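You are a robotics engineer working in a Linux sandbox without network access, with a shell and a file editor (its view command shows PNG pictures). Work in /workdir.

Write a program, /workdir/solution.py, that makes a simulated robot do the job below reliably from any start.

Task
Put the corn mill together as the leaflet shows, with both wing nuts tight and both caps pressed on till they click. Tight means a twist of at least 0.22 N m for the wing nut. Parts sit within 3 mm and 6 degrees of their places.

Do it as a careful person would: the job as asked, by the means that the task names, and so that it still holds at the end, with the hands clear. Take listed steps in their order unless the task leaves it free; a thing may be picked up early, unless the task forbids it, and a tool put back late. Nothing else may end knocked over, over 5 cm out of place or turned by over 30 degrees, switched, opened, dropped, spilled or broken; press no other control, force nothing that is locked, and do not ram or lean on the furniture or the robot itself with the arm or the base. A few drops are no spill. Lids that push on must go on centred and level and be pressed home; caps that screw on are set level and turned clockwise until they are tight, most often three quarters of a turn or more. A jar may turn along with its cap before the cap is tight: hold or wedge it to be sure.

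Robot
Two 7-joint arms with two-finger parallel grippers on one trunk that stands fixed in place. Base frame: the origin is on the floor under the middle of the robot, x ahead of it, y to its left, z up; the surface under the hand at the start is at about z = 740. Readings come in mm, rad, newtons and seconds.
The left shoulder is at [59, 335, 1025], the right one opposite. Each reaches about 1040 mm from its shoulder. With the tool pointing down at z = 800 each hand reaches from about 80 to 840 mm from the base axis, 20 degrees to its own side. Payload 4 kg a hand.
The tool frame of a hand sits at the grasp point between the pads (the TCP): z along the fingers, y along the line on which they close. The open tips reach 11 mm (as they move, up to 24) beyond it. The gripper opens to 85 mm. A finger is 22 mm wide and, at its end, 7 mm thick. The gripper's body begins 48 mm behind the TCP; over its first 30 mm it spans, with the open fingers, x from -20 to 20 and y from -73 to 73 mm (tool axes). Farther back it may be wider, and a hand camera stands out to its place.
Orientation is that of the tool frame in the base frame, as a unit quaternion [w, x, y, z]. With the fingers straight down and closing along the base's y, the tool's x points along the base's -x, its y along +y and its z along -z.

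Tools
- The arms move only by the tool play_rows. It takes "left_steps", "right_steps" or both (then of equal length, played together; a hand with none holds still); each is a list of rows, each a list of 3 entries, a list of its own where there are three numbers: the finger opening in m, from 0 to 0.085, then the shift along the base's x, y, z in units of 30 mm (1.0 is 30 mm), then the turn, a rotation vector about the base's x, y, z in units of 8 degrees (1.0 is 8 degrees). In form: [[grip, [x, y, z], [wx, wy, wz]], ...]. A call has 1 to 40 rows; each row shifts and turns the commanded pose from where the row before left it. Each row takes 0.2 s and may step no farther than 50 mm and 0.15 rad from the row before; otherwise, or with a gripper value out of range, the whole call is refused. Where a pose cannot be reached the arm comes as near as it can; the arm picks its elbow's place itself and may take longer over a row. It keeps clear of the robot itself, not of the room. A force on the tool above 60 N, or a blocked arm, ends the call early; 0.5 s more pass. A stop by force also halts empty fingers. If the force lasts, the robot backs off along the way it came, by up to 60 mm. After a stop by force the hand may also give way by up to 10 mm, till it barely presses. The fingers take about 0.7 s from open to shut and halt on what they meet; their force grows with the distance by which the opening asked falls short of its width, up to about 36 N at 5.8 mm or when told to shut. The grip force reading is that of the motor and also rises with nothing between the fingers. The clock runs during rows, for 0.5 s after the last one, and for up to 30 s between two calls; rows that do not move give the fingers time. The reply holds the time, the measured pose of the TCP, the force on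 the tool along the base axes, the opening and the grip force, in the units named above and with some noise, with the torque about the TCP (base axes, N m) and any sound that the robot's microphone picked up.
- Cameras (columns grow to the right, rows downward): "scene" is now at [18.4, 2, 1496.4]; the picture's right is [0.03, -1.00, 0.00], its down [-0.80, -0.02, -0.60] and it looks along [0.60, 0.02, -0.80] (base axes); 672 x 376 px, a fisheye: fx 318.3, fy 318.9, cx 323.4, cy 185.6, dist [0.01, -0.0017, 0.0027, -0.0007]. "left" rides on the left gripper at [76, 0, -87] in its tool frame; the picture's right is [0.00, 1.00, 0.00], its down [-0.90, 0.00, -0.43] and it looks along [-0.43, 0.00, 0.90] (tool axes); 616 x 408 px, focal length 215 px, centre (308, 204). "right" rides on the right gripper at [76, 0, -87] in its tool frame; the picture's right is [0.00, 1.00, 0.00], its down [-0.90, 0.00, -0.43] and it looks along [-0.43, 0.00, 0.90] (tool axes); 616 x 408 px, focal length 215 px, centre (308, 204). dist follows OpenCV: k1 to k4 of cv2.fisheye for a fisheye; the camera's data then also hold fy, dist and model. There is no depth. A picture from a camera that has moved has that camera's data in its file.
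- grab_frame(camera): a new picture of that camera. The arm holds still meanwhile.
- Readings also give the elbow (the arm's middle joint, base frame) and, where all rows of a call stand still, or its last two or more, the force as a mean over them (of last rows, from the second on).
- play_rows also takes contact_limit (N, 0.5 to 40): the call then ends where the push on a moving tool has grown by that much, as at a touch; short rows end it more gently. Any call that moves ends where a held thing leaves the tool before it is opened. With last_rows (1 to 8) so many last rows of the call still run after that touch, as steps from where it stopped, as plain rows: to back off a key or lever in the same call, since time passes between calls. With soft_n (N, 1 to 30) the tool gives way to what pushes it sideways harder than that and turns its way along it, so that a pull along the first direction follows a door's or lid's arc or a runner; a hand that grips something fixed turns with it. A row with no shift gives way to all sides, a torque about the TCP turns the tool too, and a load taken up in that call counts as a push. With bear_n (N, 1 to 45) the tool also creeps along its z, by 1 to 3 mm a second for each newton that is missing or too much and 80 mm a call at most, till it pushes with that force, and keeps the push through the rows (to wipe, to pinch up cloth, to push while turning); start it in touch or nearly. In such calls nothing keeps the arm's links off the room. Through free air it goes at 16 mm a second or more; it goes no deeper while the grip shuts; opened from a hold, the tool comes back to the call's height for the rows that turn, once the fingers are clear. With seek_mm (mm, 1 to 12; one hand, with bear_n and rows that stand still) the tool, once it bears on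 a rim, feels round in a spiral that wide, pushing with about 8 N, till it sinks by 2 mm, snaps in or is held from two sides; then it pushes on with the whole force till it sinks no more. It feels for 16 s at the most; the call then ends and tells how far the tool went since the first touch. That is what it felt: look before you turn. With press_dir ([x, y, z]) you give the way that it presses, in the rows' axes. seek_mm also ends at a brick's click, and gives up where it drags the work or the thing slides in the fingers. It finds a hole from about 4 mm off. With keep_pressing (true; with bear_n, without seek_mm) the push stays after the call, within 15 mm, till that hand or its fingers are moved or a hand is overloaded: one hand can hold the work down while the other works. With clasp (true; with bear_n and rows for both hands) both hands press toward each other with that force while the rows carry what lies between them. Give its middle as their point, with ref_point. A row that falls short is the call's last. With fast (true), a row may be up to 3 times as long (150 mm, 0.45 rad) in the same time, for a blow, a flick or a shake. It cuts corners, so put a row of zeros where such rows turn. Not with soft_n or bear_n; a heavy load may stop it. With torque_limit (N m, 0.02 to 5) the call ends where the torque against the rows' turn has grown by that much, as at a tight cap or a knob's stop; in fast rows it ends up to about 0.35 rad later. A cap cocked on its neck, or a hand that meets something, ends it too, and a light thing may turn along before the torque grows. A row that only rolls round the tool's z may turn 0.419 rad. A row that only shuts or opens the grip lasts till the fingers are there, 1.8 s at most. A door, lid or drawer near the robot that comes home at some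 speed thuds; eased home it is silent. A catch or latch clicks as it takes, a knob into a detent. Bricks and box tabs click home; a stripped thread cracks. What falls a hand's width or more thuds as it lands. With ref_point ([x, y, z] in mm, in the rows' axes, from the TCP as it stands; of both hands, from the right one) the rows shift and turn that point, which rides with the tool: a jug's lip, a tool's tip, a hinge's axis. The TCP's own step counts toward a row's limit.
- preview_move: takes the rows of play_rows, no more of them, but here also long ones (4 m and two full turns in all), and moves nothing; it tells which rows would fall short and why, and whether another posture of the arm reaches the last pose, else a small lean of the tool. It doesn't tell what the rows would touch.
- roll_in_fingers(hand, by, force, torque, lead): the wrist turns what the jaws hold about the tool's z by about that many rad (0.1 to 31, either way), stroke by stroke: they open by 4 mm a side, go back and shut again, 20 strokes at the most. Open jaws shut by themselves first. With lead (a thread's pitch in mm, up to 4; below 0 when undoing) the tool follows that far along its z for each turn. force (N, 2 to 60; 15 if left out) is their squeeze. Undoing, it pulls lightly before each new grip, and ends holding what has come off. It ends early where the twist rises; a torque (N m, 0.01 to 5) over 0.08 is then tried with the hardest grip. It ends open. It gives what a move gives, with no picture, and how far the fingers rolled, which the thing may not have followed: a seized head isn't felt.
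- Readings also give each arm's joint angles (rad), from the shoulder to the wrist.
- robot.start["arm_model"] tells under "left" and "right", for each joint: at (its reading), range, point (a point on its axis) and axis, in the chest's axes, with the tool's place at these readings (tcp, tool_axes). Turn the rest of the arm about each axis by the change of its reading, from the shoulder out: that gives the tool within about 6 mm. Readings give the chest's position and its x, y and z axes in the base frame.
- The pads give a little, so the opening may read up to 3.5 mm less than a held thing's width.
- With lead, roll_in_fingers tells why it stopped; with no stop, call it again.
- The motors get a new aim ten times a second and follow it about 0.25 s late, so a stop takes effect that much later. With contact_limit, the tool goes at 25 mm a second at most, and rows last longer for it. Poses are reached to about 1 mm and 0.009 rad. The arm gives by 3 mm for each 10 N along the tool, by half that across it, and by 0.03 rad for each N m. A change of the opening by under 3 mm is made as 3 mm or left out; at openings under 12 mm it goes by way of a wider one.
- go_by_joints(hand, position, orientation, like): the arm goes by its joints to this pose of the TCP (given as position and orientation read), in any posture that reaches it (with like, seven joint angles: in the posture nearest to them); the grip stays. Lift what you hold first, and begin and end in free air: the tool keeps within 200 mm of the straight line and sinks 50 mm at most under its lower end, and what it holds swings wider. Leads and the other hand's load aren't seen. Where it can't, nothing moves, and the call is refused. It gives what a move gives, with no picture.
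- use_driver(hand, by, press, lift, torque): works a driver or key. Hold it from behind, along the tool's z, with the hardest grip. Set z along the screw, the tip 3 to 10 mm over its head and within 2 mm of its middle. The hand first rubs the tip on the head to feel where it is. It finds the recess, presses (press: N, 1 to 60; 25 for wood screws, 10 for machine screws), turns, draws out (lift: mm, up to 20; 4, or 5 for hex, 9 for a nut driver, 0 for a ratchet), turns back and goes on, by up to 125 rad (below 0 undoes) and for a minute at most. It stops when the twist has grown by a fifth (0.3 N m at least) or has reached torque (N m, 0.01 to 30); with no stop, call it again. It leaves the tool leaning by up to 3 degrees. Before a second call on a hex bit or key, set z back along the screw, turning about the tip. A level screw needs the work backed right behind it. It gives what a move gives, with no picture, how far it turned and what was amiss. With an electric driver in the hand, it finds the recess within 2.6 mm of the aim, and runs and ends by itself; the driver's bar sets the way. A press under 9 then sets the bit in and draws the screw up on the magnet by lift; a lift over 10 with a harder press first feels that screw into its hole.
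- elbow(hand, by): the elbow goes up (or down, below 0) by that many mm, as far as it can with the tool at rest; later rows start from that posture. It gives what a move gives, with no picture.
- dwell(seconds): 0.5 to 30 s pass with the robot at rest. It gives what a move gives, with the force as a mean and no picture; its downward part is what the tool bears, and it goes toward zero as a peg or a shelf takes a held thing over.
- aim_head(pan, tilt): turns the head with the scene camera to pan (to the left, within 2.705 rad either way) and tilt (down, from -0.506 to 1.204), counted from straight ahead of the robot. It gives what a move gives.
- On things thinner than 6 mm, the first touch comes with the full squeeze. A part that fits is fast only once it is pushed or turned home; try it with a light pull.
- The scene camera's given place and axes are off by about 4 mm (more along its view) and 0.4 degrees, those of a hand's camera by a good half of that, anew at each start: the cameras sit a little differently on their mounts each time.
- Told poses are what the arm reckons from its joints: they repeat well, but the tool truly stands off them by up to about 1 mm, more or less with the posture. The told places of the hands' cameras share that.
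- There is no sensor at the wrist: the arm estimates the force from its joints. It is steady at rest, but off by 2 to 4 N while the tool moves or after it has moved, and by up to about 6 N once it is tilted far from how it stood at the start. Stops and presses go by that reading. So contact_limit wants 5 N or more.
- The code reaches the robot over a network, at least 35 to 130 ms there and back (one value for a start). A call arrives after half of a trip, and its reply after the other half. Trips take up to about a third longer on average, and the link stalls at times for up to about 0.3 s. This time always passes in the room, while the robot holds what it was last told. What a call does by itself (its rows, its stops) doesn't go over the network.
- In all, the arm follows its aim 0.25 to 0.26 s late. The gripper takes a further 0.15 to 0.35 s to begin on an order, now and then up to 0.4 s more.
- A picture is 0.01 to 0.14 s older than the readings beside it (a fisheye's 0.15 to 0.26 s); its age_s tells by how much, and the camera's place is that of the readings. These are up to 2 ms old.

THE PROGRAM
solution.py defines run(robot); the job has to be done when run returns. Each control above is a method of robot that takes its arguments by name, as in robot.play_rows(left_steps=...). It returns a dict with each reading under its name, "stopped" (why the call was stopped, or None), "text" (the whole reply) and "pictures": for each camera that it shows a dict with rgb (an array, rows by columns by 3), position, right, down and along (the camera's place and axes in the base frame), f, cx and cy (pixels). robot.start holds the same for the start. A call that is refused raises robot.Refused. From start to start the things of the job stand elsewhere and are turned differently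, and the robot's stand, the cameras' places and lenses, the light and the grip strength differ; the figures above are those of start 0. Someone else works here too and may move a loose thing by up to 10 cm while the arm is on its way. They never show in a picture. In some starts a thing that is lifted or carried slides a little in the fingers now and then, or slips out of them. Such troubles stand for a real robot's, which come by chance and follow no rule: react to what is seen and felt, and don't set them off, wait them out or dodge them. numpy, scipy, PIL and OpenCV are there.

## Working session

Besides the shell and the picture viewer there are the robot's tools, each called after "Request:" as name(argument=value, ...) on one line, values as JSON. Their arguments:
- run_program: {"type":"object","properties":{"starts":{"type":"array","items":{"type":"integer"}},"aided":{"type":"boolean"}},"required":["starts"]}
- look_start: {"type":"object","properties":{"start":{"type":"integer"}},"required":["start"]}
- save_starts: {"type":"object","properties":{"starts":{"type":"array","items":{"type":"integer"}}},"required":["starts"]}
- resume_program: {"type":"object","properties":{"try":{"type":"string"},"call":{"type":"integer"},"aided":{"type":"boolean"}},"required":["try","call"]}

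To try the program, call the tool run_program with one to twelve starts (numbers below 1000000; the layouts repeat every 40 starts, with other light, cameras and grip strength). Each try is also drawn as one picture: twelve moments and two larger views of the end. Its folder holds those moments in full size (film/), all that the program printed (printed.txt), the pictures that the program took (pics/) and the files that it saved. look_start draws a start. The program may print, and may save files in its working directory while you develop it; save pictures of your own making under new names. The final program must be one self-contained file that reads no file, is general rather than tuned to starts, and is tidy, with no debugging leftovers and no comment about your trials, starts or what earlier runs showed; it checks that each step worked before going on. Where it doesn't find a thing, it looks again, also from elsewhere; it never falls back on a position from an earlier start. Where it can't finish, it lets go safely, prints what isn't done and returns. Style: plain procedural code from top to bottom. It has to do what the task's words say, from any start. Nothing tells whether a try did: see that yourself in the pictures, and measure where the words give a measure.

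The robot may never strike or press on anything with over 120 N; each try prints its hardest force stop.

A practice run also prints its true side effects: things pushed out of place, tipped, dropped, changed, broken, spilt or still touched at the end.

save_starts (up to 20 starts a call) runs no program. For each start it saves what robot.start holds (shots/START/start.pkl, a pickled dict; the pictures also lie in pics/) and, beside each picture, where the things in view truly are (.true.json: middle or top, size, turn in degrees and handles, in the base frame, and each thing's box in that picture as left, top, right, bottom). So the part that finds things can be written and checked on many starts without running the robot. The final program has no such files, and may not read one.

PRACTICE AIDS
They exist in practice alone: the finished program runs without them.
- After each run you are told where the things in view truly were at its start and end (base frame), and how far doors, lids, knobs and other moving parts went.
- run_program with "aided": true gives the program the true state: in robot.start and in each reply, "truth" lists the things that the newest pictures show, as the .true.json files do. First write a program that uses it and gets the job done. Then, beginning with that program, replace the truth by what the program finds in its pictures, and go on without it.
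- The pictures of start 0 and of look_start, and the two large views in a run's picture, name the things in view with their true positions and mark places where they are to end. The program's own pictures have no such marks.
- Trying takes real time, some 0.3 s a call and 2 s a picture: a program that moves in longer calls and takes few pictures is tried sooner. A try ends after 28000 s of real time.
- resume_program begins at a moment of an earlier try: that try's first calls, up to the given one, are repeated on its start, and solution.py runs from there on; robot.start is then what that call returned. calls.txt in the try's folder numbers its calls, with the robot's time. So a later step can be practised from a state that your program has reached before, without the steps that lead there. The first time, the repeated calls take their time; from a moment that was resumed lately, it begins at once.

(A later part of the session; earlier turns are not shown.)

```bash
cd /workdir/dev; cat src/40_arm.py
```

```text
# ---------------------------------------------------------------- moving the arms

class Trouble(Exception):
    """A step did not work."""


SIDES = {'left': 1, 'right': -1}
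FINGERS_DOWN = np.diag([-1.0, 1.0, -1.0, 1.0])
CAMERA_AT = np.array([76.0, 0.0, -87.0])
CAMERA_LEAN = 25.5
# The table stands against a wall: hands and wrists stay within this distance of the mat's middle.
ROOM = 590.0


def tool_pose(point, yaw, lean=0.0):
    """Fingers down, closing on a level line; a lean above 0 lowers the camera's side."""
    return pose(*point, yaw, -lean) @ FINGERS_DOWN


def lean_of(tool):
    return np.degrees(np.arctan2(-tool[2, 0], -tool[2, 2]))


def ask(job, control, **arguments):
    """Uses a control of the robot, and keeps its readings and the sounds heard meanwhile."""
    reply = getattr(job['robot'], control)(**arguments)
    job['reply'] = {**job['reply'], **reply}
    job['sounds'] += re.findall(r'\w+', ' '.join(re.findall('heard: (.*)', reply['text'])))
    trace(job, control, arguments)  # DBG
    return reply


def tool_now(job, hand):
    tool = pose(*job['reply'][hand + '_position'])
    tool[:3, :3] = Rotation.from_quat(np.roll(job['reply'][hand + '_orientation'], -1)).as_matrix()
    return tool


def gap_now(job, hand):
    return job['reply'][hand + '_finger_gap']


def read_arm(start, hand):
    model = start['arm_model'][hand]
    points = np.array(model['point'])
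    return {'shoulder': points[1] @ np.array(start['chest axes']) + start['chest position'],
            'upper': length(points[3] - points[1]), 'fore': length(points[5] - points[3]),
            'hand': length(model['tcp'] - points[5]), 'neighbour': None, 'mat': None, 'rest': None,
            'roll sign': -np.sign(np.array(model['tool_axes'])[2] @ model['axis'][6])}


def to_wrist(arm, tool):
    return tool[:3, 3] - arm['hand'] * tool[:3, 2] - arm['shoulder']


def to_elbow(arm, wrist):
    """The way from the shoulder to the elbow when that is as high as it can be."""
    along = (arm['upper'] ** 2 - arm['fore'] ** 2 + wrist @ wrist) / (2 * length(wrist))
    upward = unit(np.cross(wrist, np.cross(UP, wrist)))
    return along * unit(wrist) + np.sqrt(max(arm['upper'] ** 2 - along ** 2, 1)) * upward


def posture(arm, tool):
    """The arm's spare reach, and its wrist's twist, bend and roll with the elbow up."""
    wrist = to_wrist(arm, tool)
    spare = arm['upper'] + arm['fore'] - length(wrist)
    forearm = unit(wrist - to_elbow(arm, wrist))
    hinge = unit(np.cross(forearm, tool[:3, 2]))
    twist = np.arccos(hinge @ unit(np.cross(UP, wrist)))
    bend = np.arccos(forearm @ tool[:3, 2])
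    roll = np.arctan2(-hinge @ tool[:3, 0], hinge @ tool[:3, 1])
    return spare, np.degrees(twist), np.degrees(bend), wrap(np.degrees(roll) - 180)


def strain(arm, tool):
    """0 for an easy pose, more toward the arm's limits, the resting arm and the wall, inf beyond them."""
    wrist = to_wrist(arm, tool)
    if not 265 < length(wrist) < arm['upper'] + arm['fore'] - 9:
        return np.inf
    spare, twist, bend, roll = posture(arm, tool)
    apart = length((arm['neighbour'] - arm['shoulder'] - wrist)[:, :2]).min()
    out = abs((np.array([arm['shoulder'] + wrist, tool[:3, 3]]) - arm['mat'][:3, 3]) @ arm['mat'][:3, 0]).max()
    if twist > 95 or not 12 < bend < 111 or abs(roll) > 170 or apart < 195 or out > ROOM:
        return np.inf
    nearness = [(50 - spare) / 25, (spare - 420) / 40, (40 - bend) / 15, (bend - 100) / 10, (twist - 78) / 6,
                (abs(roll) - 150) / 20, (280 - apart) / 50, (out - ROOM + 40) / 25]
    return float((np.maximum(nearness, 0) ** 2).sum())


def is_too_far(arm, tool):
    return length(to_wrist(arm, tool)) > arm['upper'] + arm['fore'] - 8 or posture(arm, tool)[2] > 112


def within_reach(arm, tool):
    """The pose, drawn level toward the shoulder if the arm is too short or the wrist too bent for it."""
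    if not is_too_far(arm, tool):
        return tool
    inward, drawn = -unit(to_wrist(arm, tool) * [1, 1, 0]), 256
    for less in (128, 64, 32, 16, 8, 4, 2):
        if not is_too_far(arm, shifted(tool, (drawn - less) * inward)):
            drawn -= less
    return shifted(tool, drawn * inward)


def known_things(job, *but):
    """The kinds and poses of the things that have been found, without those in the hands."""
    return [(thing['kind'], thing['pose']) for thing in job['things']
            if thing['pose'] is not None and not any(thing is other for other in (*but, *job['loads'].values()))]


def obstacles(job, *but):
    return np.vstack([np.zeros((0, 3)), *(apply(frame, HULLS[kind]) for kind, frame in known_things(job, *but))])


def clearance(cloud, tool, gap, load=None):
    """The room between the hand, with the part that it holds, and a cloud of points."""
    local = apply(inverse(tool), cloud)
    near = (abs(local[:, 0] - 25) < 110) & (abs(local[:, 1]) < 110) & (local[:, 2] < 60)
    room = hand_distance(local[near], gap).min(initial=35)
    if load:
        local = apply(inverse(load['held']), local)
        local = local[(length(local[:, :2]) < RADII[load['kind']] + 35) & (local[:, 2] > -35)]
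        for solid in SOLIDS[load['kind']]:
            room = shape_distance(solid, local).min(initial=room)
    return room


def rows_along(path, gap):
    """Rows that take the tool through the poses of path."""
    rows = []
    for a, b in zip(path, path[1:]):
        shift, turn = b[:3, 3] - a[:3, 3], turn_between(a, b)
        count = int(max(length(shift) / 48, length(turn) / 8.4)) + 1
        rows += [[gap / 1000, (shift / count / 30).tolist(), (turn / count / 8).tolist()]] * count
    return rows


def still_rows(gap, count):
    return [[gap / 1000, [0, 0, 0], [0, 0, 0]]] * count


def between(a, b, share):
    return shifted(turned(a, turn_between(a, b) * share, a[:3, 3]), (b - a)[:3, 3] * share)


def lose_load(job, hand):
    """Takes note that the held part has fallen, somewhere under the hand."""
    thing, job['loads'][hand] = job['loads'][hand], None
    thing['pose'], thing['last place'] = None, thing['pose'][:3, 3]
    rise(job, hand, 50)
    raise Trouble(f"the {thing['kind']} slipped out of the fingers")


def play(job, hand, rows, **options):
    """Plays rows of any number; tells why they stopped, or None.

    The arm comes to rest a little off its aim, differently each time, so moves
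    begin from the aim, which the readings correct only in part.
    """
    for first in range(0, len(rows), 40):
        if ask(job, 'play_rows', **{hand + '_steps': rows[first:first + 40]}, **options)['stopped']:
            break
    aim, tool = job['aims'][hand], tool_now(job, hand)
    for _, shift, turn in rows:
        aim = shifted(turned(aim, 8 * np.array(turn), aim[:3, 3]), 30 * np.array(shift))
    off = length((tool - aim)[:3, 3]) > 2.5 or length(turn_between(aim, tool)) > 1
    job['aims'][hand] = between(aim, tool, 1 if off or 'bear_n' in options or job['reply']['stopped'] else 0.3)
    job['grip'][hand] = rows[-1][0] * 1000
    load = job['loads'][hand]
    if load:
        load['pose'] = tool @ load['held']
        if 'left the tool' in str(job['reply']['stopped']):
            lose_load(job, hand)
    return job['reply']['stopped']


def glide(job, hand, goal, count, **options):
    """A straight move in count rows."""
    path = [between(job['aims'][hand], goal, share) for share in np.linspace(0, 1, count + 1)]
    return play(job, hand, rows_along(path, job['grip'][hand]), **options)


def move(job, hand, goal, pace=20.0, **options):
    """A straight move of pace mm a row."""
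    return glide(job, hand, goal, int(length((goal - job['aims'][hand])[:3, 3]) / pace) + 1, **options)


def descend(job, hand, goal):
    """A straight move that is slow at its end and stops at a touch."""
    start = job['aims'][hand]
    far = length((goal - start)[:3, 3])
    left = [rest for rest in (*range(400, 4, -4), 4, 2.5, 1.2) if rest < far]
    path = [start, *(between(goal, start, rest / far) for rest in left), goal]
    return play(job, hand, rows_along(path, job['grip'][hand]), contact_limit=9)


def rise(job, hand, by, pace=12.0):
    move(job, hand, within_reach(job['arms'][hand], shifted(job['aims'][hand], by * UP)), pace)


def set_grip(job, hand, gap):
    play(job, hand, still_rows(gap, 1))


def bear(job, hand, force, rows=None, **options):
    """Presses straight down with that force."""
    rows = rows or still_rows(job['grip'][hand], 3)
    return play(job, hand, rows, bear_n=force, press_dir=[0, 0, -1], **options)


def arch(arm, start, goal, turn, height):
    """Three lists of poses: up from start to the height, over with the turn, and down to goal."""
    a, b = start[:3, 3], goal[:3, 3]
    corners = np.array([[*a, 0], [*a[:2], max(a[2], height), 0], [*b[:2], max(b[2], height), 1], [*b, 1]])
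    lean, upright = lean_of(goal) - lean_of(start), min(abs(turn) / 90, 1)
    legs = []
    for first, last in zip(corners, corners[1:]):
        angle = np.hypot(turn, lean) * (last[3] - first[3])
        count = int(np.ceil(max(length(last[:3] - first[:3]) / 34, angle / 6.3) - 0.02))
        legs.append([])
        for share in np.linspace(0, 1, count + 1)[1:]:
            *point, done = first + (last - first) * (share - 0.05 * np.sin(2 * np.pi * share))
            leaning = (lean_of(start) + lean * done) * (1 - upright * np.sin(np.pi * done))
            legs[-1].append(within_reach(arm, tool_pose(point, yaw_of(start) + turn * done, leaning)))
    return legs


def free_path(job, hand, goal, gap):
    """The lowest path to goal that keeps well clear of all things; failing that the clearest, or None."""
    arm, load, start = job['arms'][hand], job['loads'][hand], job['aims'][hand]
    roll = arm['roll sign'] * np.degrees(job['reply'][hand + '_joint angles'][6])
    bearings = [np.degrees(np.arctan2(*to_wrist(arm, tool)[1::-1])) for tool in (start, goal)]
    rough = posture(arm, goal)[3] - roll + bearings[1] - bearings[0]
    turn = rough + wrap(yaw_of(goal) - yaw_of(start) - rough)
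    least = min(start[2, 3], goal[2, 3])
    if length((goal - start)[:2, 3]) > 160:
        hang = max(tool[2, 3] - lowest(load['kind'], tool @ load['held']) for tool in (start, goal)) if load else 25
        least = max(least, MAT + 90 + hang)
    cloud, best = obstacles(job), (-np.inf, None)
    at_ends = [clearance(cloud, tool, gap, load) for tool in (start, goal)]
    for height in np.arange(least, max(least + 1, 1140), 15):
        up, over, down = arch(arm, start, goal, turn, height)
        path = [start, *up, *over, *down, goal]
        over = [path[len(up)], *over]
        over += [between(a, b, 0.5) for a, b in zip(over, over[1:])]
        wanted = ((up, min(at_ends[0], 8) - 3), (over, 18), (down, min(at_ends[1], 8) - 3))
        spare = min(clearance(cloud, tool, gap, load) - room for leg, room in wanted for tool in leg)
        if spare >= 0:
            return path
        if spare > best[0] + 1:
            best = (spare, path)
    note('   tight path', best[0], at_ends, max(tool[2, 3] for tool in best[1]))  # DBG
    return best[1] if best[0] > -14 else None


def raise_elbow(job, hand):
    """The elbow wanders sideways as the hand turns; brings it back up, away from the wall."""
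    arm = job['arms'][hand]
    for _ in range(3):
        way = arm['shoulder'] + to_elbow(arm, to_wrist(arm, tool_now(job, hand))) - job['reply'][hand + '_elbow']
        if length(way) > 70 and way[2] > 3:
            ask(job, 'elbow', hand=hand, by=float(way[2] + 3))


def travel(job, hand, goal, gap=None):
    """Takes the hand to goal over everything that is in the way; tells if it arrived."""
    gap = job['grip'][hand] if gap is None else gap
    for _ in range(3):
        raise_elbow(job, hand)
        path = None if is_too_far(job['arms'][hand], goal) else free_path(job, hand, goal, gap)
        if path is None:
            note('   travel refused', hand, goal)  # DBG
            return False
        rows = rows_along(path, gap)
        stages = 1 + int(sum(8 * length(np.array(turn)) for _, _, turn in rows) / 150)
        for stage in np.array_split(range(len(rows)), stages):
            if play(job, hand, [rows[i] for i in stage]):
                return False
            raise_elbow(job, hand)
        tool = tool_now(job, hand)
        if length((tool - goal)[:3, 3]) < 4 and length(turn_between(tool, goal)) < 2:
            return True
        note('   travel short', hand, (tool - goal)[:3, 3].round(1), turn_between(tool, goal).round(1), job['reply'][hand + '_joint angles'], np.round(posture(job['arms'][hand], tool)), np.round(posture(job['arms'][hand], goal)))  # DBG
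        if length(np.array(job['reply'][hand + '_force'])[:2]) > 12:
            break
    return False


def choose_rests(job):
    """Gives each hand a place to rest, high up beyond its end of the mat, that the other keeps away from."""
    for hand, other in itertools.permutations(SIDES):
        arm, x = job['arms'][hand], -SIDES[hand] * (ROOM - 30)
        shoulder = apply(inverse(job['mat']), arm['shoulder'])
        y = shoulder[1] + np.sqrt(max(350 ** 2 - (x - shoulder[0]) ** 2, 200 ** 2))
        arm['rest'] = tool_pose(apply(job['mat'], [x, y, 350]), 150 * SIDES[hand])
        arm['mat'] = job['mat']
        job['arms'][other]['neighbour'] = np.linspace(arm['shoulder'], arm['rest'][:3, 3], 8)


def park(job, hand):
    return travel(job, hand, job['arms'][hand]['rest'])


def unwind(job, hand):
    """Undoes, at the place of rest, the turn that the shoulder and the upper arm have made against each other."""
    if park(job, hand):
        shoulder, pitch, upper, *others = job['reply'][hand + '_joint angles']
        ask(job, 'go_by_joints', hand=hand, like=[shoulder - upper, pitch * np.cos(upper), 0.0, *others],
            position=job['reply'][hand + '_position'], orientation=job['reply'][hand + '_orientation'])
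        job['aims'][hand] = tool_now(job, hand)


def use_hand(job, hand):
    if job['at work'] != hand:
        park(job, 'left' if hand == 'right' else 'right')
    job['at work'] = hand
    if abs(job['reply'][hand + '_joint angles'][2]) > 1.9 and not job['loads'][hand]:
        unwind(job, hand)


def hands_in_turn(job):
    """Both hands, first the one at work."""
    return sorted(SIDES, key=lambda hand: hand != job['at work'])


def photograph(job, hand):
    picture = ask(job, 'grab_frame', camera=hand)['pictures'][hand]
    view = make_view(picture, tool_now(job, hand), gap_now(job, hand), job['mounts'][hand])
    load = job['loads'][hand]
    if load:
        view['load'] = [(load['kind'], view['tool'] @ load['held'])]
    keep(job, hand, picture, view)  # DBG
    return view


def eye_pose(target, distance, yaw, lean, slant):
    """The tool's pose that sets its camera at a distance from target, slant off the vertical."""
    tool = tool_pose((0, 0, 0), yaw, lean)
    eye = target + distance * pose(yaw=yaw, pitch=-slant)[:3, 2]
    return shifted(tool, eye - apply(tool, CAMERA_AT))


def new_job(robot):
    job = {'robot': robot, 'reply': robot.start, 'things': [], 'base': None, 'mat': None,
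           'placed': [], 'done': 0, 'at work': None, 'sounds': [],
           'arms': {hand: read_arm(robot.start, hand) for hand in SIDES},
           'grip': dict.fromkeys(SIDES, 85.0), 'loads': dict.fromkeys(SIDES),
           'mounts': {hand: np.eye(4) for hand in SIDES}}
    job['aims'] = {hand: tool_now(job, hand) for hand in SIDES}
    return job
```

```bash
cd /workdir/dev; cat src/80_fasten.py; cat dbg.py t_main.py t_drop.py; grep -n "^def " src/20_fit.py; cat t14.py cases.py drops.py; cat lg st
```

```text
# ---------------------------------------------------------------- nuts, crank and caps

NUT_HOME, NUT_STROKES = 149.6, 11
FORK_GAP, WING_GAP, WEIGHT_GAP = 19.5, 44.0, 33.5
STROKE = 194.0


def easiest_slant(job, point):
    """The hand and the least outward lean, as a rotation vector, that can roll over point."""
    for lean, hand in itertools.product(range(0, 22, 2), hands_in_turn(job)):
        arm = job['arms'][hand]
        outward = unit((point - arm['shoulder']) * [1, 1, 0])
        slant = lean * np.cross(outward, UP)
        yaw = np.degrees(np.arctan2(outward[1], outward[0])) + 180
        if strain(arm, turned(tool_pose(point + 25 * UP, yaw), slant, point)) < 1.5:
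            return hand, slant, yaw
    raise Trouble('no hand reaches over the mill')


def roll(job, hand, by, sink=0.0, **options):
    """Rolls the tool round its own axis, clockwise from above if by is over 0."""
    start = job['aims'][hand]
    shares = np.linspace(0, 1, int(abs(by) / 6.6) + 2)
    path = [shifted(start @ pose(yaw=by * share), -sink * share * UP) for share in shares]
    return play(job, hand, rows_along(path, job['grip'][hand]), **options)


def twist_reading(job, hand):
    play(job, hand, still_rows(job['grip'][hand], 3))
    return job['reply'][hand + '_torque'][2]


def tighten(job, hand):
    """Tells the twist that the nut has borne: the torque in the grip less that out of it."""
    set_grip(job, hand, FORK_GAP + 10)
    free = twist_reading(job, hand)
    set_grip(job, hand, 0.0)
    for _ in range(8):
        loaded = twist_reading(job, hand)
        note('      twist', round(loaded - free, 2), gap_now(job, hand))  # DBG
        if loaded - free > 0.36:
            break
        roll(job, hand, 1.5)
    else:
        loaded = twist_reading(job, hand)
    set_grip(job, hand, FORK_GAP + 10)
    return loaded - twist_reading(job, hand)


def measure_nut(job, hand, nut):
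    """Measures a nut's turn and height on its post; tells its height over the base's foot."""
    views, others = [photograph(job, hand)], known_things(job, nut)
    home = pose(*nut['pose'][:2, 3], job['base']['pose'][2, 3] + NUT_HOME)
    nut['pose'] = search(views, 'wing nut', home, 0, 1, range(0, 180, 4), others, np.arange(-1, 9.6, 0.5), 0.5)
    note('   nut', views[0]['n'], nut['pose'], round(match(views, 'wing nut', nut['pose'], others), 2))  # DBG
    return nut['pose'][2, 3] - job['base']['pose'][2, 3]


def screw_down(job, nut):
    """Drives a nut by its wings, half a turn at a time, with the fingers as a loose fork."""
    hand, slant, middle = easiest_slant(job, apply(nut['pose'], 13 * UP))
    use_hand(job, hand)
    yaw = middle + wrap(yaw_of(nut['pose']) - middle, 180)
    fork = tool_pose(apply(nut['pose'], (27 + 0.35 * length(slant)) * UP), yaw)
    fork = turned(fork, slant, apply(nut['pose'], 13 * UP))
    if not travel(job, hand, shifted(fork, 22 * UP), WING_GAP):
        raise Trouble('the hand did not get over the wing nut')
    move(job, hand, fork, 4, contact_limit=9)
    left = yaw - middle + STROKE / 2
    for stroke in range(30):
        set_grip(job, hand, FORK_GAP)
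        before, height = job['aims'][hand], nut['pose'][2, 3]
        if roll(job, hand, left, torque_limit=0.38):
            twist = tighten(job, hand)
            note('   TWIST', twist)  # DBG
            if twist > 0.28:
                set_grip(job, hand, WING_GAP)
                home = measure_nut(job, hand, nut) < NUT_HOME + 2.5 or stroke >= NUT_STROKES
                rise(job, hand, 35)
                if home:
                    return
                raise Trouble('a wing nut binds before it is down')
            left -= (-turn_between(before, job['aims'][hand])[2] + 20) % 360 - 20
            if left > 3:
                continue
        else:
            left = 0
        set_grip(job, hand, WING_GAP)
        roll(job, hand, -STROKE)
        left += STROKE
        measure_nut(job, hand, nut)
        move(job, hand, shifted(job['aims'][hand], (nut['pose'][2, 3] - height) * UP))
    rise(job, hand, 35)
    raise Trouble('a wing nut does not get tight')


def swing_plan(job, turn):
    """The hand, and its poses, for leading the crank's counterweight through a turn."""
    crank = crank_group(job)[0]
    frame, hold = crank['pose'], Hold(WEIGHT_GAP, 24.5)
    places = [apply(frame @ pose(yaw=part), [WEIGHT_X, 0, 0]) for part in np.linspace(0, turn, int(abs(turn) / 2) + 3)]
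    cloud, plans = surroundings(job, crank, frame[:3, 3], frame[2, 3] + hold.low), []
    for hand, half, skew, lean in itertools.product(SIDES, (0, 180), (0, 20, -20), LEANS):
        grasp = Grasp(hand, hold, yaw_of(frame) + turn / 2 + half + skew, lean, 0, 0)
        tools = [grasp_pose('crank', pose(*place), grasp) for place in places]
        cost = max(pose_cost(job, hand, tool, 25, [WEIGHT_GAP], cloud) for tool in (tools[0], tools[-1]))
        plans.append((cost + (lean / 22) ** 2 + abs(skew) / 5, hand, tools))
    return cheapest(plans)


def swing_crank(job):
    """Turns the crank to where the leaflet has it, with the fingers loose about its counterweight."""
    for _ in range(4):
        find_crank(job)
        frame = crank_group(job)[0]['pose']
        turn = np.clip(wrap(yaw_of(job['base']['pose']) - yaw_of(frame)), -95, 95)
        note('   swing', turn)  # DBG
        if abs(turn) < 3:
            return
        cost, hand, tools = swing_plan(job, turn + 1.5 * np.sign(turn))
        if cost == np.inf:
            return
        use_hand(job, hand)
        if travel(job, hand, shifted(tools[0], 25 * UP), WEIGHT_GAP + 14) and not descend(job, hand, tools[0]):
            set_grip(job, hand, WEIGHT_GAP)
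            play(job, hand, rows_along(tools, WEIGHT_GAP), contact_limit=20)
            set_grip(job, hand, WEIGHT_GAP + 14)
            weight = apply(tool_now(job, hand) @ inverse(tools[0]) @ frame, [WEIGHT_X, 0, 0])
            x, y, _ = apply(inverse(frame), weight) / WEIGHT_X
            carry_along(crank_group(job), frame, turned(frame, np.degrees(np.arctan2(y, x)) * UP, frame[:3, 3]))
        rise(job, hand, 55)


def clicks(job):
    """How many catches have been heard to take and not to let go again."""
    count = 0
    for sound in job['sounds']:
        count = max(count + (sound in ('snap', 'click')) - (sound == 'pop'), 0)
    return count


def press_cap(job, cap, most=45):
    """Presses on a cap with the shut fingers, harder and harder till it clicks; tells the force."""
    top = apply(cap['pose'], (HEIGHTS[cap['kind']] + 2) * UP)
    hand, slant, yaw = easiest_slant(job, top)
    use_hand(job, hand)
    yaw += np.clip(wrap(yaw_of(job['aims'][hand]) - yaw), -90, 90)
    tool = turned(tool_pose(top + tip_reach(0) * UP, yaw), slant, top)
    if not travel(job, hand, shifted(tool, 12 * UP)):
        raise Trouble(f"the hand did not get over the {cap['kind']}")
    set_grip(job, hand, 0.0)
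    heard = len(job['sounds'])
    move(job, hand, shifted(tool, -6 * UP), 2, contact_limit=8)
    for force in range(10, most + 1, 5):
        bear(job, hand, force, still_rows(0, 6))
        note('   pressed', force, (tool_now(job, hand) - tool)[:3, 3])  # DBG
        if {'snap', 'click'} & set(job['sounds'][heard:]):
            break
    rise(job, hand, 25, 3)
    set_grip(job, hand, 60.0)
    return force


def snap_on(job, cap):
    """Presses a cap home; a push on the crank's pin may lever the cap on its hub loose again."""
    caps = fitted_things(job, *CAPS)
    cap['force'] = press_cap(job, cap, 15 if clicks(job) >= len(caps) else 45)
    for other in caps:
        if other is not cap and 'pop' in job['sounds']:
            press_cap(job, other, min(other['force'] + 5, 45))
    if clicks(job) < len(caps):
        raise Trouble(f"the {cap['kind']} does not click")


np.set_printoptions(precision=2, suppress=True, linewidth=200, legacy='1.25')
DBG = {'n': 0, 'calls': 0, 'last': {}, 't': 0}
KNOWN = ('t:', 'left_', 'right_', 'chest', 'head pan', 'left joints', 'right joints', 'stops so far', 'hardest press')


import copyreg
copyreg.pickle(Hold, lambda hold: (tuple, (list(hold),)))


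def tilt_of(frame):
    return np.degrees(np.arccos(np.clip(frame[2, 2], -1, 1)))


def note(*a):
    def f(x):
        if isinstance(x, np.ndarray) and x.shape == (4, 4):
            return '<%.1f %.1f %.1f yaw %.1f tilt %.1f>' % (*x[:3, 3], heading_of(x), tilt_of(x))
        if isinstance(x, (float, np.floating)):
            return '%.4g' % x
        if isinstance(x, tuple):
            return '(' + ' '.join(map(f, x)) + ')'
        return ' '.join(str(x).split()) if isinstance(x, np.ndarray) else str(x)
    with open('log.txt', 'a') as o:
        o.write(' '.join(map(f, a)) + '\n')


def spy(robot):
    class Spy:
        start = robot.start
        Refused = robot.Refused
        def __getattr__(self, name):
            def call(**k):
                r = getattr(robot, name)(**k)
                DBG['calls'] += 1
                DBG['last'] = r
                DBG['t'] = r.get('t', DBG['t'])
                return r
            return call
    return Spy()


def trace(job, control, arguments):
    r = job['reply']
    hand = arguments.get('hand') or ('left' if 'left_steps' in arguments or arguments.get('camera') == 'left' else 'right')
    options = {k: v for k, v in arguments.items() if not k.endswith('_steps') and k not in ('hand', 'camera', 'by')}
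    with open('arm.txt', 'a') as o:
        o.write('%d %s %s %s %s\n' % (DBG['calls'], control, hand, ' '.join(map(str, r[hand + '_joint angles'])), ' '.join('%.0f' % v for v in (r[hand + '_elbow'] if job['mat'] is None else apply(inverse(job['mat']), r[hand + '_elbow'])))))
    extra = [l for l in r['text'].split('\n') if l and not l.startswith(KNOWN) and (control != 'grab_frame' or 'heard' in l)]
    if options or extra or r['stopped']:
        note('    #%d' % DBG['calls'], r['t'], hand[0], ' '.join('%s=%s' % (k[:4], v) for k, v in options.items() if k not in ('press_dir', 'ref_point')), np.array(r[hand + '_position']), 'yaw %.1f' % yaw_of(tool_now(job, hand)), 'F', np.array(r[hand + '_force']), 'Tz', r[hand + '_torque'][2], 'gap', r[hand + '_finger_gap'], '|', ' / '.join(extra)[:300])


def keep(job, hand, picture, view):
    DBG['n'] += 1
    view['n'] = DBG['n']
    p = dict(picture, rgb=cv2.imencode('.png', picture['rgb'])[1])
    pickle.dump(dict(picture=p, hand=hand, tool=view['tool'], gap=view['gap'], mount=job['mounts'].get(hand, np.eye(4)), truth=DBG['last'].get('truth'), call=DBG['calls'],
                     things=[dict(t) for t in job['things']]), open('v%03d.pkl' % DBG['n'], 'wb'))


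def checkpoint(job, step):
    i = job['done']
    tag = '%d%s' % (i, 'h' if any(job['loads'].values()) else '')
    DBG[tag] = DBG.get(tag, 0) + 1
    note('== step', tag, step.kind, 'call', DBG['calls'], 't', DBG['t'])
    pickle.dump(({k: v for k, v in job.items() if k not in ('robot', 'reply')}, i, DBG['calls'], DBG['n']), open('ck%s%s.pkl' % (tag, '_%d' % DBG[tag] if DBG[tag] > 1 else ''), 'wb'))
def restore(job):
    import base64
    if STATE:
        state, first, DBG['calls'], DBG['n'] = pickle.loads(base64.b64decode(STATE)); job.update(state)
        for t in job['things']:
            if 'hold' in t: t['hold'] = Hold(*t['hold'])
    else:
        survey(job)


def run(robot):
    import traceback
    robot = spy(robot); job = new_job(robot)
    try:
        restore(job)
        rest = STEPS[LAST + 1:]; del STEPS[LAST + 1:]
        assemble(job)
        if rest: checkpoint(job, rest[0])
        else:
            look_at(job, 'right', job['base']['pose'][:3, 3] + 170 * UP, 230, (180, 150), (55, 50, 45, 40))
            clear_hands(job)
            print('END')
    except Exception:
        note(traceback.format_exc()); print(traceback.format_exc()[-100:])
import time, traceback
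DROP = {'at': None, 't0': None, 'cpu': 0, 'p': 0.5, 'thing': None}
plain_ask, plain_seek = ask, seek_again
TRUE_NAMES = {'pan': 'masa pan', 'bed stone': 'furrowed bed stone', 'bush': 'bronze bush', 'spindle': 'steel spindle', 'worm': 'feed worm', 'hopper': 'corn hopper', 'tube': 'spacer tube', 'bridge': 'bridge bar', 'crank': 'crank arm', 'grip': 'wooden crank grip', 'black cap': 'black spindle cap', 'blue cap': 'blue grip cap'}


class GiveUp(Exception):
    pass


def ask(job, control, **a):
    hand = 'left' if 'left_steps' in a else 'right'
    if control == 'play_rows' and job['loads'][hand] and DROP['at'] is not None:
        now = DBG['t'] + time.process_time() - DROP['cpu']
        DROP['t0'] = DROP['t0'] or now
        rows, k = a[hand + '_steps'], max(int((DROP['t0'] + DROP['at'] - now) / 0.2), 0)
        if k < len(rows):
            thing = job['loads'][hand]
            wide = min(thing['hold'].width + 14, 85) / 1000
            plain_ask(job, control, **{hand + '_steps': rows[:k] + [[wide, r[1], r[2]] for r in rows[k:k + 3]] + still_rows(wide * 1000, 2)})
            note('DROP', thing['kind'], round(DROP['at'], 1), middle_of(thing['kind'], inverse(job['base']['pose']) @ tool_now(job, hand) @ thing['held']), 'view', DBG['n'])
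            DROP.update(at=None, t0=None, thing=thing)
            job['reply']['stopped'] = 'the held thing left the tool'
            return job['reply']
    reply = plain_ask(job, control, **a)
    DROP['cpu'] = time.process_time()
    if control == 'grab_frame':
        DROP.setdefault('truth', []).extend(reply.get('truth') or [])
    return reply


def true_state(job, thing):
    kind = thing['kind']
    twins = [middle_of(kind, t['pose']) for t in things_of(job, kind) if t is not thing and t['pose'] is not None]
    for t in DROP.get('truth', [])[::-1]:
        if t['name'] == TRUE_NAMES.get(kind, kind) and all(length(np.array(t['centre']) - p) > 9 for p in twins):
            return t


def seek_again(job, thing):
    if thing is not DROP['thing']:
        return plain_seek(job, thing)
    kind = thing['kind']
    DROP.update(thing=None, truth=[]); DBG['places'] = 1
    try:
        plain_seek(job, thing)
    except Trouble:
        pass
    DBG['places'] = 99
    t = true_state(job, thing)
    if not t:
        ask(job, 'grab_frame', camera='scene'); t = true_state(job, thing)
    if not t:
        note('RESULT', kind, 'unseen'); thing['pose'] = None
        raise GiveUp
    c = np.array(t['centre'])
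    def good(): return thing['pose'] is not None and length(true_middle(kind, thing['pose']) - c) < 4 and abs(tilt_of(thing['pose']) - t['tilt']) < 12 + 180 * (kind in ('worm', 'tube', 'washer', 'bridge') and t['tilt'] > 168)
    first = good()
    if not first and c[2] > 700:
        thing['pose'], thing['last place'], DBG['places'] = None, c, 1
        try:
            plain_seek(job, thing)
        except Trouble:
            pass
        DBG['places'] = 99
    note('RESULT', kind, 'first' if first else 'second' if good() else 'MISSED', apply(inverse(job['base']['pose']), c).round(), 'tilt', t['tilt'], 'z', t['foot_top_z'], 'view', DBG['n'])
    if not good():
        thing['pose'] = None
        if c[2] > 700:
            note('   extra', [v['n'] for v in views_of(job, c, 170 + RADII[kind] + HEIGHTS[kind] / 2)])
        raise GiveUp


def true_middle(kind, frame):
    return apply(frame, (HULLS[kind].max(0) + HULLS[kind].min(0)) / 2)


def virtual_step(job, step):
    step = step._replace(on='base', x=step.x if step.on == 'base' else 0, seat=max(step.seat, 100), mouth=max(step.mouth, 100))
    loose = [t for t in things_of(job, step.kind) if not t['fitted'] and t['pose'] is not None and not t.get('used')]
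    if not loose:
        return
    thing = loose[0]; thing['used'] = True
    for _ in range(7):
        try:
            if thing['pose'] is None:
                seek_again(job, thing)
            _, grasp = plan_fitting(job, thing, step)
            if grasp is None:
                rearrange(job, thing)
            elif pick(job, thing, grasp):
                hand = grasp.hand
                travel(job, hand, tool_for(job, hand, step, easiest_spin(job, hand, step), hover_height(job, step)))
                if DROP['at'] is not None:
                    DROP['at'] = 0.01; set_grip(job, hand, 0.0)
                follow_load(job, hand, photograph(job, hand))
                t = true_state(job, thing)
                note('VIRTUAL OK', step.kind, t and (np.array(t['centre']) - true_middle(step.kind, thing['pose']), t['tilt']))
                return
        except Trouble as trouble:
            note('TROUBLE', trouble)
            if 'slipped' not in str(trouble):
                return


def run(robot):
    robot = spy(robot); job = new_job(robot)
    rng = np.random.default_rng(int(abs(sum(robot.start['left_position'])) * 10) + SEED)
    survey(job)
    real = True
    for i, step in enumerate(STEPS):
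        DROP.update(at=rng.uniform(0.5, 7) if rng.random() < (0.4 if real else 0.6) else None, t0=None)
        try:
            if real:
                for tries in range(4):
                    try:
                        do_step(job); break
                    except Trouble as trouble:
                        note('TROUBLE', trouble, photograph(job, job['at work'])['n'])
                        if tries and 'slipped' not in str(trouble): raise GiveUp
            elif DROP['at']:
                note('== step', i, step.kind, 'virtual call', DBG['calls'])
                virtual_step(job, step)
        except GiveUp:
            note('GIVE UP', i); real = False
        except Exception:
            note(traceback.format_exc()); real = False
        DROP['at'] = None
        try:
            empty_hands(job)
        except Exception:
            note(traceback.format_exc())
            for hand in SIDES:
                if job['loads'][hand]: let_go(job, hand, 50)
    print('END', real)
SEED = 1
5:def packed(image):
10:def make_view(picture, tool=None, gap=85.0, mount=np.eye(4)):
22:def project(view, points):
35:def in_frame(view, pixels):
40:def sample(image, pixels):
48:def in_sight(view, points, things):
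70:def visible_edges(view, kind, frame, others=()):
77:def edge_pixels(view, edges, frame):
84:def contrast_image(rgb):
90:def edge_directions(image):
98:def edge_field(view, blur):
105:def edge_scores(view, edges, frame, shifts, blur):
113:def match(views, kind, frame, others=()):
123:def edge_offsets(view, pixels, across, reach):
141:def edge_equations(view, edges, frame, pivot, reach):
153:def group_edges(view, group, frame, others):
163:def refine(views, kind, frame, slack, others=(), axes=None, reaches=(4, 3, 2, 2, 1.5, 1.5), riders=()):
183:def search(views, kind, frame, span, step, turns=(0,), others=(), lifts=(0,), blur=1.2):
199:def fit_mount(views, kind, frame):
from core import *
def tm(k,f): return apply(f,(HULLS[k].max(0)+HULLS[k].min(0))/2)
C=ld('cases027.pkl')
if __name__=='__main__':
  if len(sys.argv)<2: print('; '.join('%d %s %s %s t%d'%(i,c['kind'][:5],c['d'].split('start')[1],c['rel'].astype(int).tolist(),c['tilt']) for i,c in enumerate(C) if c['result']!='first').replace(', ',','))
  for i in map(int,sys.argv[1:]):
    c=C[i];V=[lv(c['d'],n) for n in c['sets'][-1]];t0=time.time();k=c['kind']
    fits=find_astray(V,k,c['places'][-1]+[20,-25,0],c['known'],c['mat'])
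    fits=sorted(fits,key=lambda f:-f[0]);ok=[length(tm(k,f)-c['c'])<5 for s,f in fits]
    s,f=fits[0];bad=[round(s,2) for (s,f) in fits if length(tm(k,f)-c['c'])>20][:1]
    print(i,k,len(V),'score %.2f full %.2f'%(s,likeness(V,k,f,c['known'])),'err',(tm(k,f)-c['c']).round(),'tilt %d/%d'%(tilt_of(f),c['tilt']),'wrong',*bad,'%ds'%(time.time()-t0),flush=True)
# collects drop cases with truth: run, kind, view lists, truth
from core import *
import re
C=[]
for d in sorted(glob.glob('/workdir/runs/%s*'%sys.argv[1])):
    mat=ld(d+'/ck0.pkl')[0]['mat'];cur=None
    for l in open(d+'/log.txt'):
        l=l.strip()
        if l.startswith('DROP'):
            cur=dict(d=d,kind=re.match(r'DROP (.*?) [\d.]+ \[',l)[1],sets=[],places=[],mat=mat);C.append(cur)
        elif cur and l.startswith('seek') and 'result' not in cur:
            a=re.findall(r'\[(.*?)\]',l);cur['places'].append(np.array(a[0].split(),float));cur['sets'].append(eval('['+a[1]+']'))
        elif cur and l.startswith('extra'): cur['close']=eval(l[6:])
        elif cur and l.startswith('RESULT') and 'result' not in cur:
            m=re.search(r'(\w+) \[(.*?)\] tilt (\d+)',l);cur['result']=m and m[1]
            if m:
                ns=sum(cur['sets'],[])
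                if not ns: cur['result']=None;continue
                T=ld(f"{d}/v{ns[0]:03d}.pkl")['things'];cur['known']=[(t['kind'],t['pose']) for t in T if t['pose'] is not None]
                cur['c']=apply(T[0]['pose'],np.array(m[2].split(),float));cur['tilt']=int(m[3]);cur['lost']=[t['kind'] for t in T if t['pose'] is None];cur['rel']=np.array(m[2].split(),float)
C=[c for c in C if c.get('result')]
C.sort(key=lambda c:(c['kind'],c['d']))
pickle.dump(C,open('/workdir/dev/cases%s.pkl'%sys.argv[1],'wb'));print(len(C))
import glob,re,sys
rows=[]
for d in sorted(glob.glob('/workdir/runs/%s*'%sys.argv[1])):
    cur=None;mode='R';step=0
    for l in open(d+'/log.txt'):
        l=l.strip()
        if l.startswith('== step'):
            s=int(l.split()[2].rstrip('h'))
            if s!=step: cur=None
            step=s;mode='V' if 'virtual' in l else 'R'
        elif l.startswith('DROP'):
            m=re.match(r'DROP (.*?) ([\d.]+) \[(.*)\] view (\d+)',l)
            cur=[m[1],d.split('start')[1],mode+str(step),'from',','.join('%.0f'%float(x) for x in m[3].split()),'v'+m[4]];rows.append(cur)
        elif l.startswith('RESULT') and cur:
            l=l[8+len(cur[0]):];cur.append(re.sub(r'\s+',' ',re.sub(r'\.0|\.(?=[ \]])| z \[.*','',l)))
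        elif l.startswith(('TROUBLE','VIRTUAL','Traceback','missed')) and 'slipped' not in l:
            if cur is None: cur=['~',d.split('start')[1],mode+str(step)];rows.append(cur)
            cur.append('|'+(l[:6] if l[0]=='m' else re.sub(r'VIRTUAL OK [a-z ]*','ok',l.replace('TROUBLE ',''))[:44]))
for r in sorted(rows): print(*r)
#!/bin/bash
# lg [run] : short log
d=${1:-$(ls -d /workdir/runs/* | tail -1)}; [ -d "$d" ] || d=$(ls -d /workdir/runs/*$1 | tail -1)
grep -v -E "^   try|^found" $d/log.txt | sed -E 's/; the commanded pose.*//; s/stopped in row ([0-9]+) \((left|right) hand\)/STOP\1/; s/the force on the tool changed by as much as was asked/force/; s/the (left|right) tool went since the first touch/went/; s/ tilt 0.0//; s/ yaw -?0.0>/>/' | grep -v -E "cont=[0-9]+ .*\| $" | cut -c1-230
#!/bin/bash
# st RUN STEP [lines] : log of one step
/workdir/dev/lg $1 | awk -v s=$2 '/^== step/{on=($3==s||$3==s"h")} on' | head -${3:-30} | cut -c1-${W:-150}
```

```bash
cd /workdir/dev; cp -r src src_027; sed -n 44,76p src/20_fit.py; sed -n 103,121p src/20_fit.py; sed -n 160,197p src/20_fit.py; cat core.py cv.py; export OMP_NUM_THREADS=1; python3 t14.py
```

```text
    values = np.float32(values.reshape(-1, *image.shape[2:])[:len(flat)]) / 4096
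    return values.reshape(pixels.shape[:-1] + image.shape[2:])


def in_sight(view, points, things):
    """Which points are in the picture and hidden neither by the hand and its load nor by things."""
    seen = in_frame(view, project(view, points))
    to_eye = view['camera'][:3, 3] - points
    steps = np.r_[0.8, 1.6, np.arange(2.5, 60, 2.5), np.arange(60, 220, 5)]
    steps = np.minimum(steps, length(to_eye)[:, None] - 10)
    rays = points[:, None] + unit(to_eye)[:, None] * steps[..., None]
    for kind, frame in [*things, *view['load']]:
        into = inverse(frame)
        ends, ways = apply(into, points)[:, :2], unit((to_eye @ into[:3, :3].T)[:, :2])
        nearest = ends + ways * np.maximum(-(ends * ways).sum(1), 0)[:, None]
        near = seen & (length(nearest) < RADII[kind] + 1)
        if near.any():
            seen[near] = (part_distance(kind, apply(into, rays[near])) > -0.08).all(1)
    if view['tool'] is not None:
        steps = np.minimum(np.arange(30, 150, 3), length(to_eye)[:, None] - 1)
        rays = view['camera'][:3, 3] - unit(to_eye)[:, None] * steps[..., None]
        local = apply(inverse(view['tool']), rays[seen])
        seen[seen] = (hand_distance(local, view['gap']) > 0.9).all(1)
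    return seen


def visible_edges(view, kind, frame, others=()):
    """Points and directions, in the part's frame, of the edges that the view shows."""
    eye = apply(inverse(frame), view['camera'][:3, 3])
    edges = np.vstack([EDGES[kind], upright_edges(kind, eye)])
    return edges[in_sight(view, apply(frame, edges[:, :3]), [(kind, frame), *others])]




def edge_scores(view, edges, frame, shifts, blur):
    """For each shift of the part, or of its points one by one, the summed agreement of its edges with the picture."""
    across = edge_pixels(view, edges, frame)[1]
    doubled = np.c_[across[:, 0] ** 2 - across[:, 1] ** 2, 2 * across[:, 0] * across[:, 1]]
    pixels = project(view, apply(frame, edges[:, :3]) + shifts.reshape(len(shifts), -1, 3))
    return np.einsum('spc,pc->s', sample(edge_field(view, blur), pixels), doubled)


def match(views, kind, frame, others=()):
    """From 0 to 1: how well the pictures show the part at this pose."""
    total, count = 0.0, 0
    for view in views:
        edges = visible_edges(view, kind, frame, others)
        total += edge_scores(view, edges, frame, np.zeros((1, 3)), 0.5)[0]
        count += len(edges)
    return total / max(count, 12)

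    return np.vstack(found)


def refine(views, kind, frame, slack, others=(), axes=None, reaches=(4, 3, 2, 2, 1.5, 1.5), riders=()):
    """Fits the pose; slack tells how freely it shifts along and turns about the axes."""
    axes = pose(*frame[:3, 3]) if axes is None else axes
    basis = np.kron(np.eye(2), axes[:3, :3]) * slack
    group = [(name, inverse(frame) @ place) for name, place in [(kind, frame), *riders]]
    moved = np.zeros(6)
    for step, reach in enumerate(reaches):
        if step % 3 == 0:
            edges = [group_edges(view, group, frame, others) for view in views]
        equations = [edge_equations(view, shown, frame, axes[:3, 3], reach)
                     for view, shown in zip(views, edges)]
        a = np.vstack([rows for rows, _ in equations]) @ basis
        b = np.concatenate([values for _, values in equations])
        change = np.linalg.solve(a.T @ a + np.eye(6), a.T @ b - moved)
        moved += change
        change = basis @ change
        frame = shifted(turned(frame, change[3:], axes[:3, 3]), change[:3])
    return frame


def search(views, kind, frame, span, step, turns=(0,), others=(), lifts=(0,), blur=1.2):
    """The best pose on a level grid of shifts round frame, with turns about the vertical and lifts."""
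    line = np.arange(-span, span + 0.01, step)
    shifts = np.array(list(itertools.product(line, line, lifts)))
    best = (-np.inf, frame)
    for turn in turns:
        trial = turned(frame, turn * UP, middle_of(kind, frame))
        edges = [visible_edges(view, kind, trial, others) for view in views]
        edges = [shown[::len(shown) // 150 + 1] for shown in edges]
        scores = sum(edge_scores(view, shown, trial, shifts, blur) for view, shown in zip(views, edges))
        scores = scores / max(sum(map(len, edges)), 12)
        if scores.max() > best[0]:
            best = (scores.max(), shifted(trial, shifts[scores.argmax()]))
    return best[1]

import glob,os,sys,pickle,time
for f in sorted(glob.glob('/workdir/dev/src/*.py')): exec(compile(open(f).read(),f,'exec'))
np.set_printoptions(precision=2,suppress=True,linewidth=160)
NAMES={'corn mill base':'base','masa pan':'pan','furrowed bed stone':'bed stone','bronze bush':'bush','steel spindle':'spindle','runner stone':'runner stone','feed worm':'worm','corn hopper':'hopper','spacer tube':'tube','bridge bar':'bridge','washer':'washer','crank arm':'crank','wooden crank grip':'grip','wing nut':'wing nut','black spindle cap':'black cap','blue grip cap':'blue cap'}
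def true_things(ts):
    out={}
    for t in ts:
        k=NAMES.get(t['name'],t['name']);f=pose(*t['centre'][:2],t['foot_top_z'][0],t['yaw'])
        if k=='crank': f=f@pose(-(HULLS[k][:,0].max()+HULLS[k][:,0].min())/2)
        out.setdefault((k,tuple(t['centre'])),(k,f))
    return list(out.values())
def ld(f): return pickle.load(open(f,'rb'))
def crop(view,kind,frame,others=(),size=260,draw=True,label=None,pad=1.25,g=.6):
    px=project(view,apply(frame,HULLS[kind]));c=(px.max(0)+px.min(0))/2;w=min(600,max((px.max(0)-px.min(0)).max()*pad,40));s=size/w
    M=np.array([[-s,0,size/2+s*c[0]],[0,-s,size/2+s*c[1]]])
    im=cv2.warpAffine(np.float32(view['rgb'])/16,M,(size,size),flags=cv2.INTER_CUBIC);im=(np.clip(im/max(60,np.percentile(im,99.5)),0,1)**g*255).astype(np.uint8)[:,:,::-1].copy()
    if draw:
        for u in edge_pixels(view,visible_edges(view,kind,frame,others),frame)[0]@M[:,:2].T+M[:,2]: cv2.circle(im,tuple((u*8).round().astype(int)),7,(255,255,0),-1,cv2.LINE_AA,3)
    cv2.putText(im,label or kind,(3,12),0,.42,(0,255,255),1);return im
def sheet(ims,cols=6,out='/tmp/m.png'):
    ims=list(ims)
    while len(ims)%cols: ims.append(ims[0]*0)
    cv2.imwrite(out,np.vstack([np.hstack(ims[i:i+cols]) for i in range(0,len(ims),cols)]))
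def lv(d,n,mount=None):
    r=ld(f'{d}/v{n:03d}.pkl');p=dict(r['picture'],rgb=cv2.imdecode(r['picture']['rgb'],1))
    v=make_view(p,r['tool'],r['gap'],r['mount'] if mount is None else mount);v.update(n=n,hand=r['hand'],truth=r['truth'],things=r['things'],call=r['call']);return v
def rundir(s): return sorted(glob.glob(f'/workdir/runs/*_start{s}'))[-1]
import json
def start_truth(s): return true_things(sum([json.load(open(f))['things'] for f in glob.glob(f'/workdir/shots/{s}/pics/*.true.json')],[]))
def start_views(s):
    d=ld(f'/workdir/shots/{s}/start.pkl');return [make_view(d['pictures']['scene'])]+[make_view(d['pictures'][h],tool_now({'reply':d},h)) for h in SIDES]
L=[]
def tilt_of(f): return np.degrees(np.arccos(np.clip(f[2,2],-1,1)))
def note(*a): L.append(a)
# cv.py case... : two crops of each drop case
from core import *
C=ld('cases%s.pkl'%os.environ.get('C','027'));ims=[]
for i in map(int,sys.argv[1:]):
    c=C[i];k=c['kind'];V=[lv(c['d'],n) for n in (c.get('close') or c['sets'][-1])[:2]]
    for v in V: ims.append(crop(v,'bush',pose(*c['c']-[0,0,10]),size=200,draw=False,pad=max(RADII[k],HEIGHTS[k]/2)/13+1.5,label='%d %s'%(i,k)))
sheet(ims)
1 bed s 17 [-1,0,52] t3; 2 bed s 2 [0,1,52] t3; 3 black 14 [-7,-22,97] t142; 6 bridg 12 [0,-2,39] t2; 12 bridg 3 [0,1,83] t10; 13 bridg 7 [1,1,122] t1; 14 bridg 8 [0,0,143] t0; 15 bush 12 [0,-2,44] t0; 17 bush 15 [-1,1,60] t0; 18 bush 15 [4,6,96] t0; 19 bush 16 [8,34,58] t180; 20 bush 16 [1,1,96] t0; 21 bush 17 [-60,20,54] t134; 22 bush 17 [-61,16,43] t147; 23 bush 18 [-17,-27,58] t180; 24 bush 2 [4,60,48] t18; 25 bush 3 [0,0,44] t0; 26 bush 7 [74,-108,10] t70; 27 bush 7 [83,-122,10] t180; 29 crank 15 [-204,117,14] t169; 30 crank 16 [167,-122,15] t90; 31 crank 2 [208,-82,12] t90; 32 crank 8 [192,-176,14] t90; 33 grip 12 [-1,-2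,76] t0; 35 grip 15 [-22,-125,12] t90; 36 grip 16 [0,-1,108] t0; 41 hoppe 14 [1,-2,102] t0; 42 hoppe 15 [11,-16,110] t18; 43 hoppe 17 [-7,7,87] t0; 44 hoppe 18 [-520,-284,286] t15; 46 hoppe 3 [-28,-61,60] t78; 47 pan 12 [-268,49,37] t16; 48 pan 13 [0,0,34] t0; 51 pan 3 [0,-6,40] t6; 52 runne 13 [-1,-1,42] t2; 53 runne 15 [1,-2,67] t0; 54 runne 16 [-1,-5,67] t0; 56 spind 13 [108,70,2] t97; 57 spind 15 [87,122,-4] t91; 59 spind 18 [0,-1,120] t0; 60 spind 3 [156,12,15] t100; 62 tube 10 [126,25,35] t63; 63 tube 10 [124,20,36] t62; 65 tube 13 [-43,-42,57] t81; 66 tube 13 [98,0,77] t0; 68 tube 15 [-99,0,77] t0; 69 tube 15 [-99,0,77] t0; 71 tube 16 [100,-1,77] t0; 72 tube 17 [-30,-4,105] t47; 73 tube 17 [-30,-4,105] t47; 77 tube 8 [97,-1,77] t0; 80 washe 12 [47,23,17] t180; 82 washe 14 [-97,1,17] t0; 83 washe 14 [217,-135,1] t0; 84 washe 15 [-98,0,139] t0; 87 washe 3 [98,0,82] t10; 89 wing  10 [348,116,-1] t90; 90 wing  14 [113,2,26] t0; 94 wing  17 [98,0,167] t0; 95 wing  2 [-98,-1,167] t0; 96 wing  2 [98,0,167] t0; 98 worm 12 [-15,-48,27] t90; 99 worm 13 [-4,-14,76] t5; 100 worm 17 [-17,-85,11] t90; 101 worm 18 [0,-1,102] t1; 103 worm 7 [-1,2,102] t1
```

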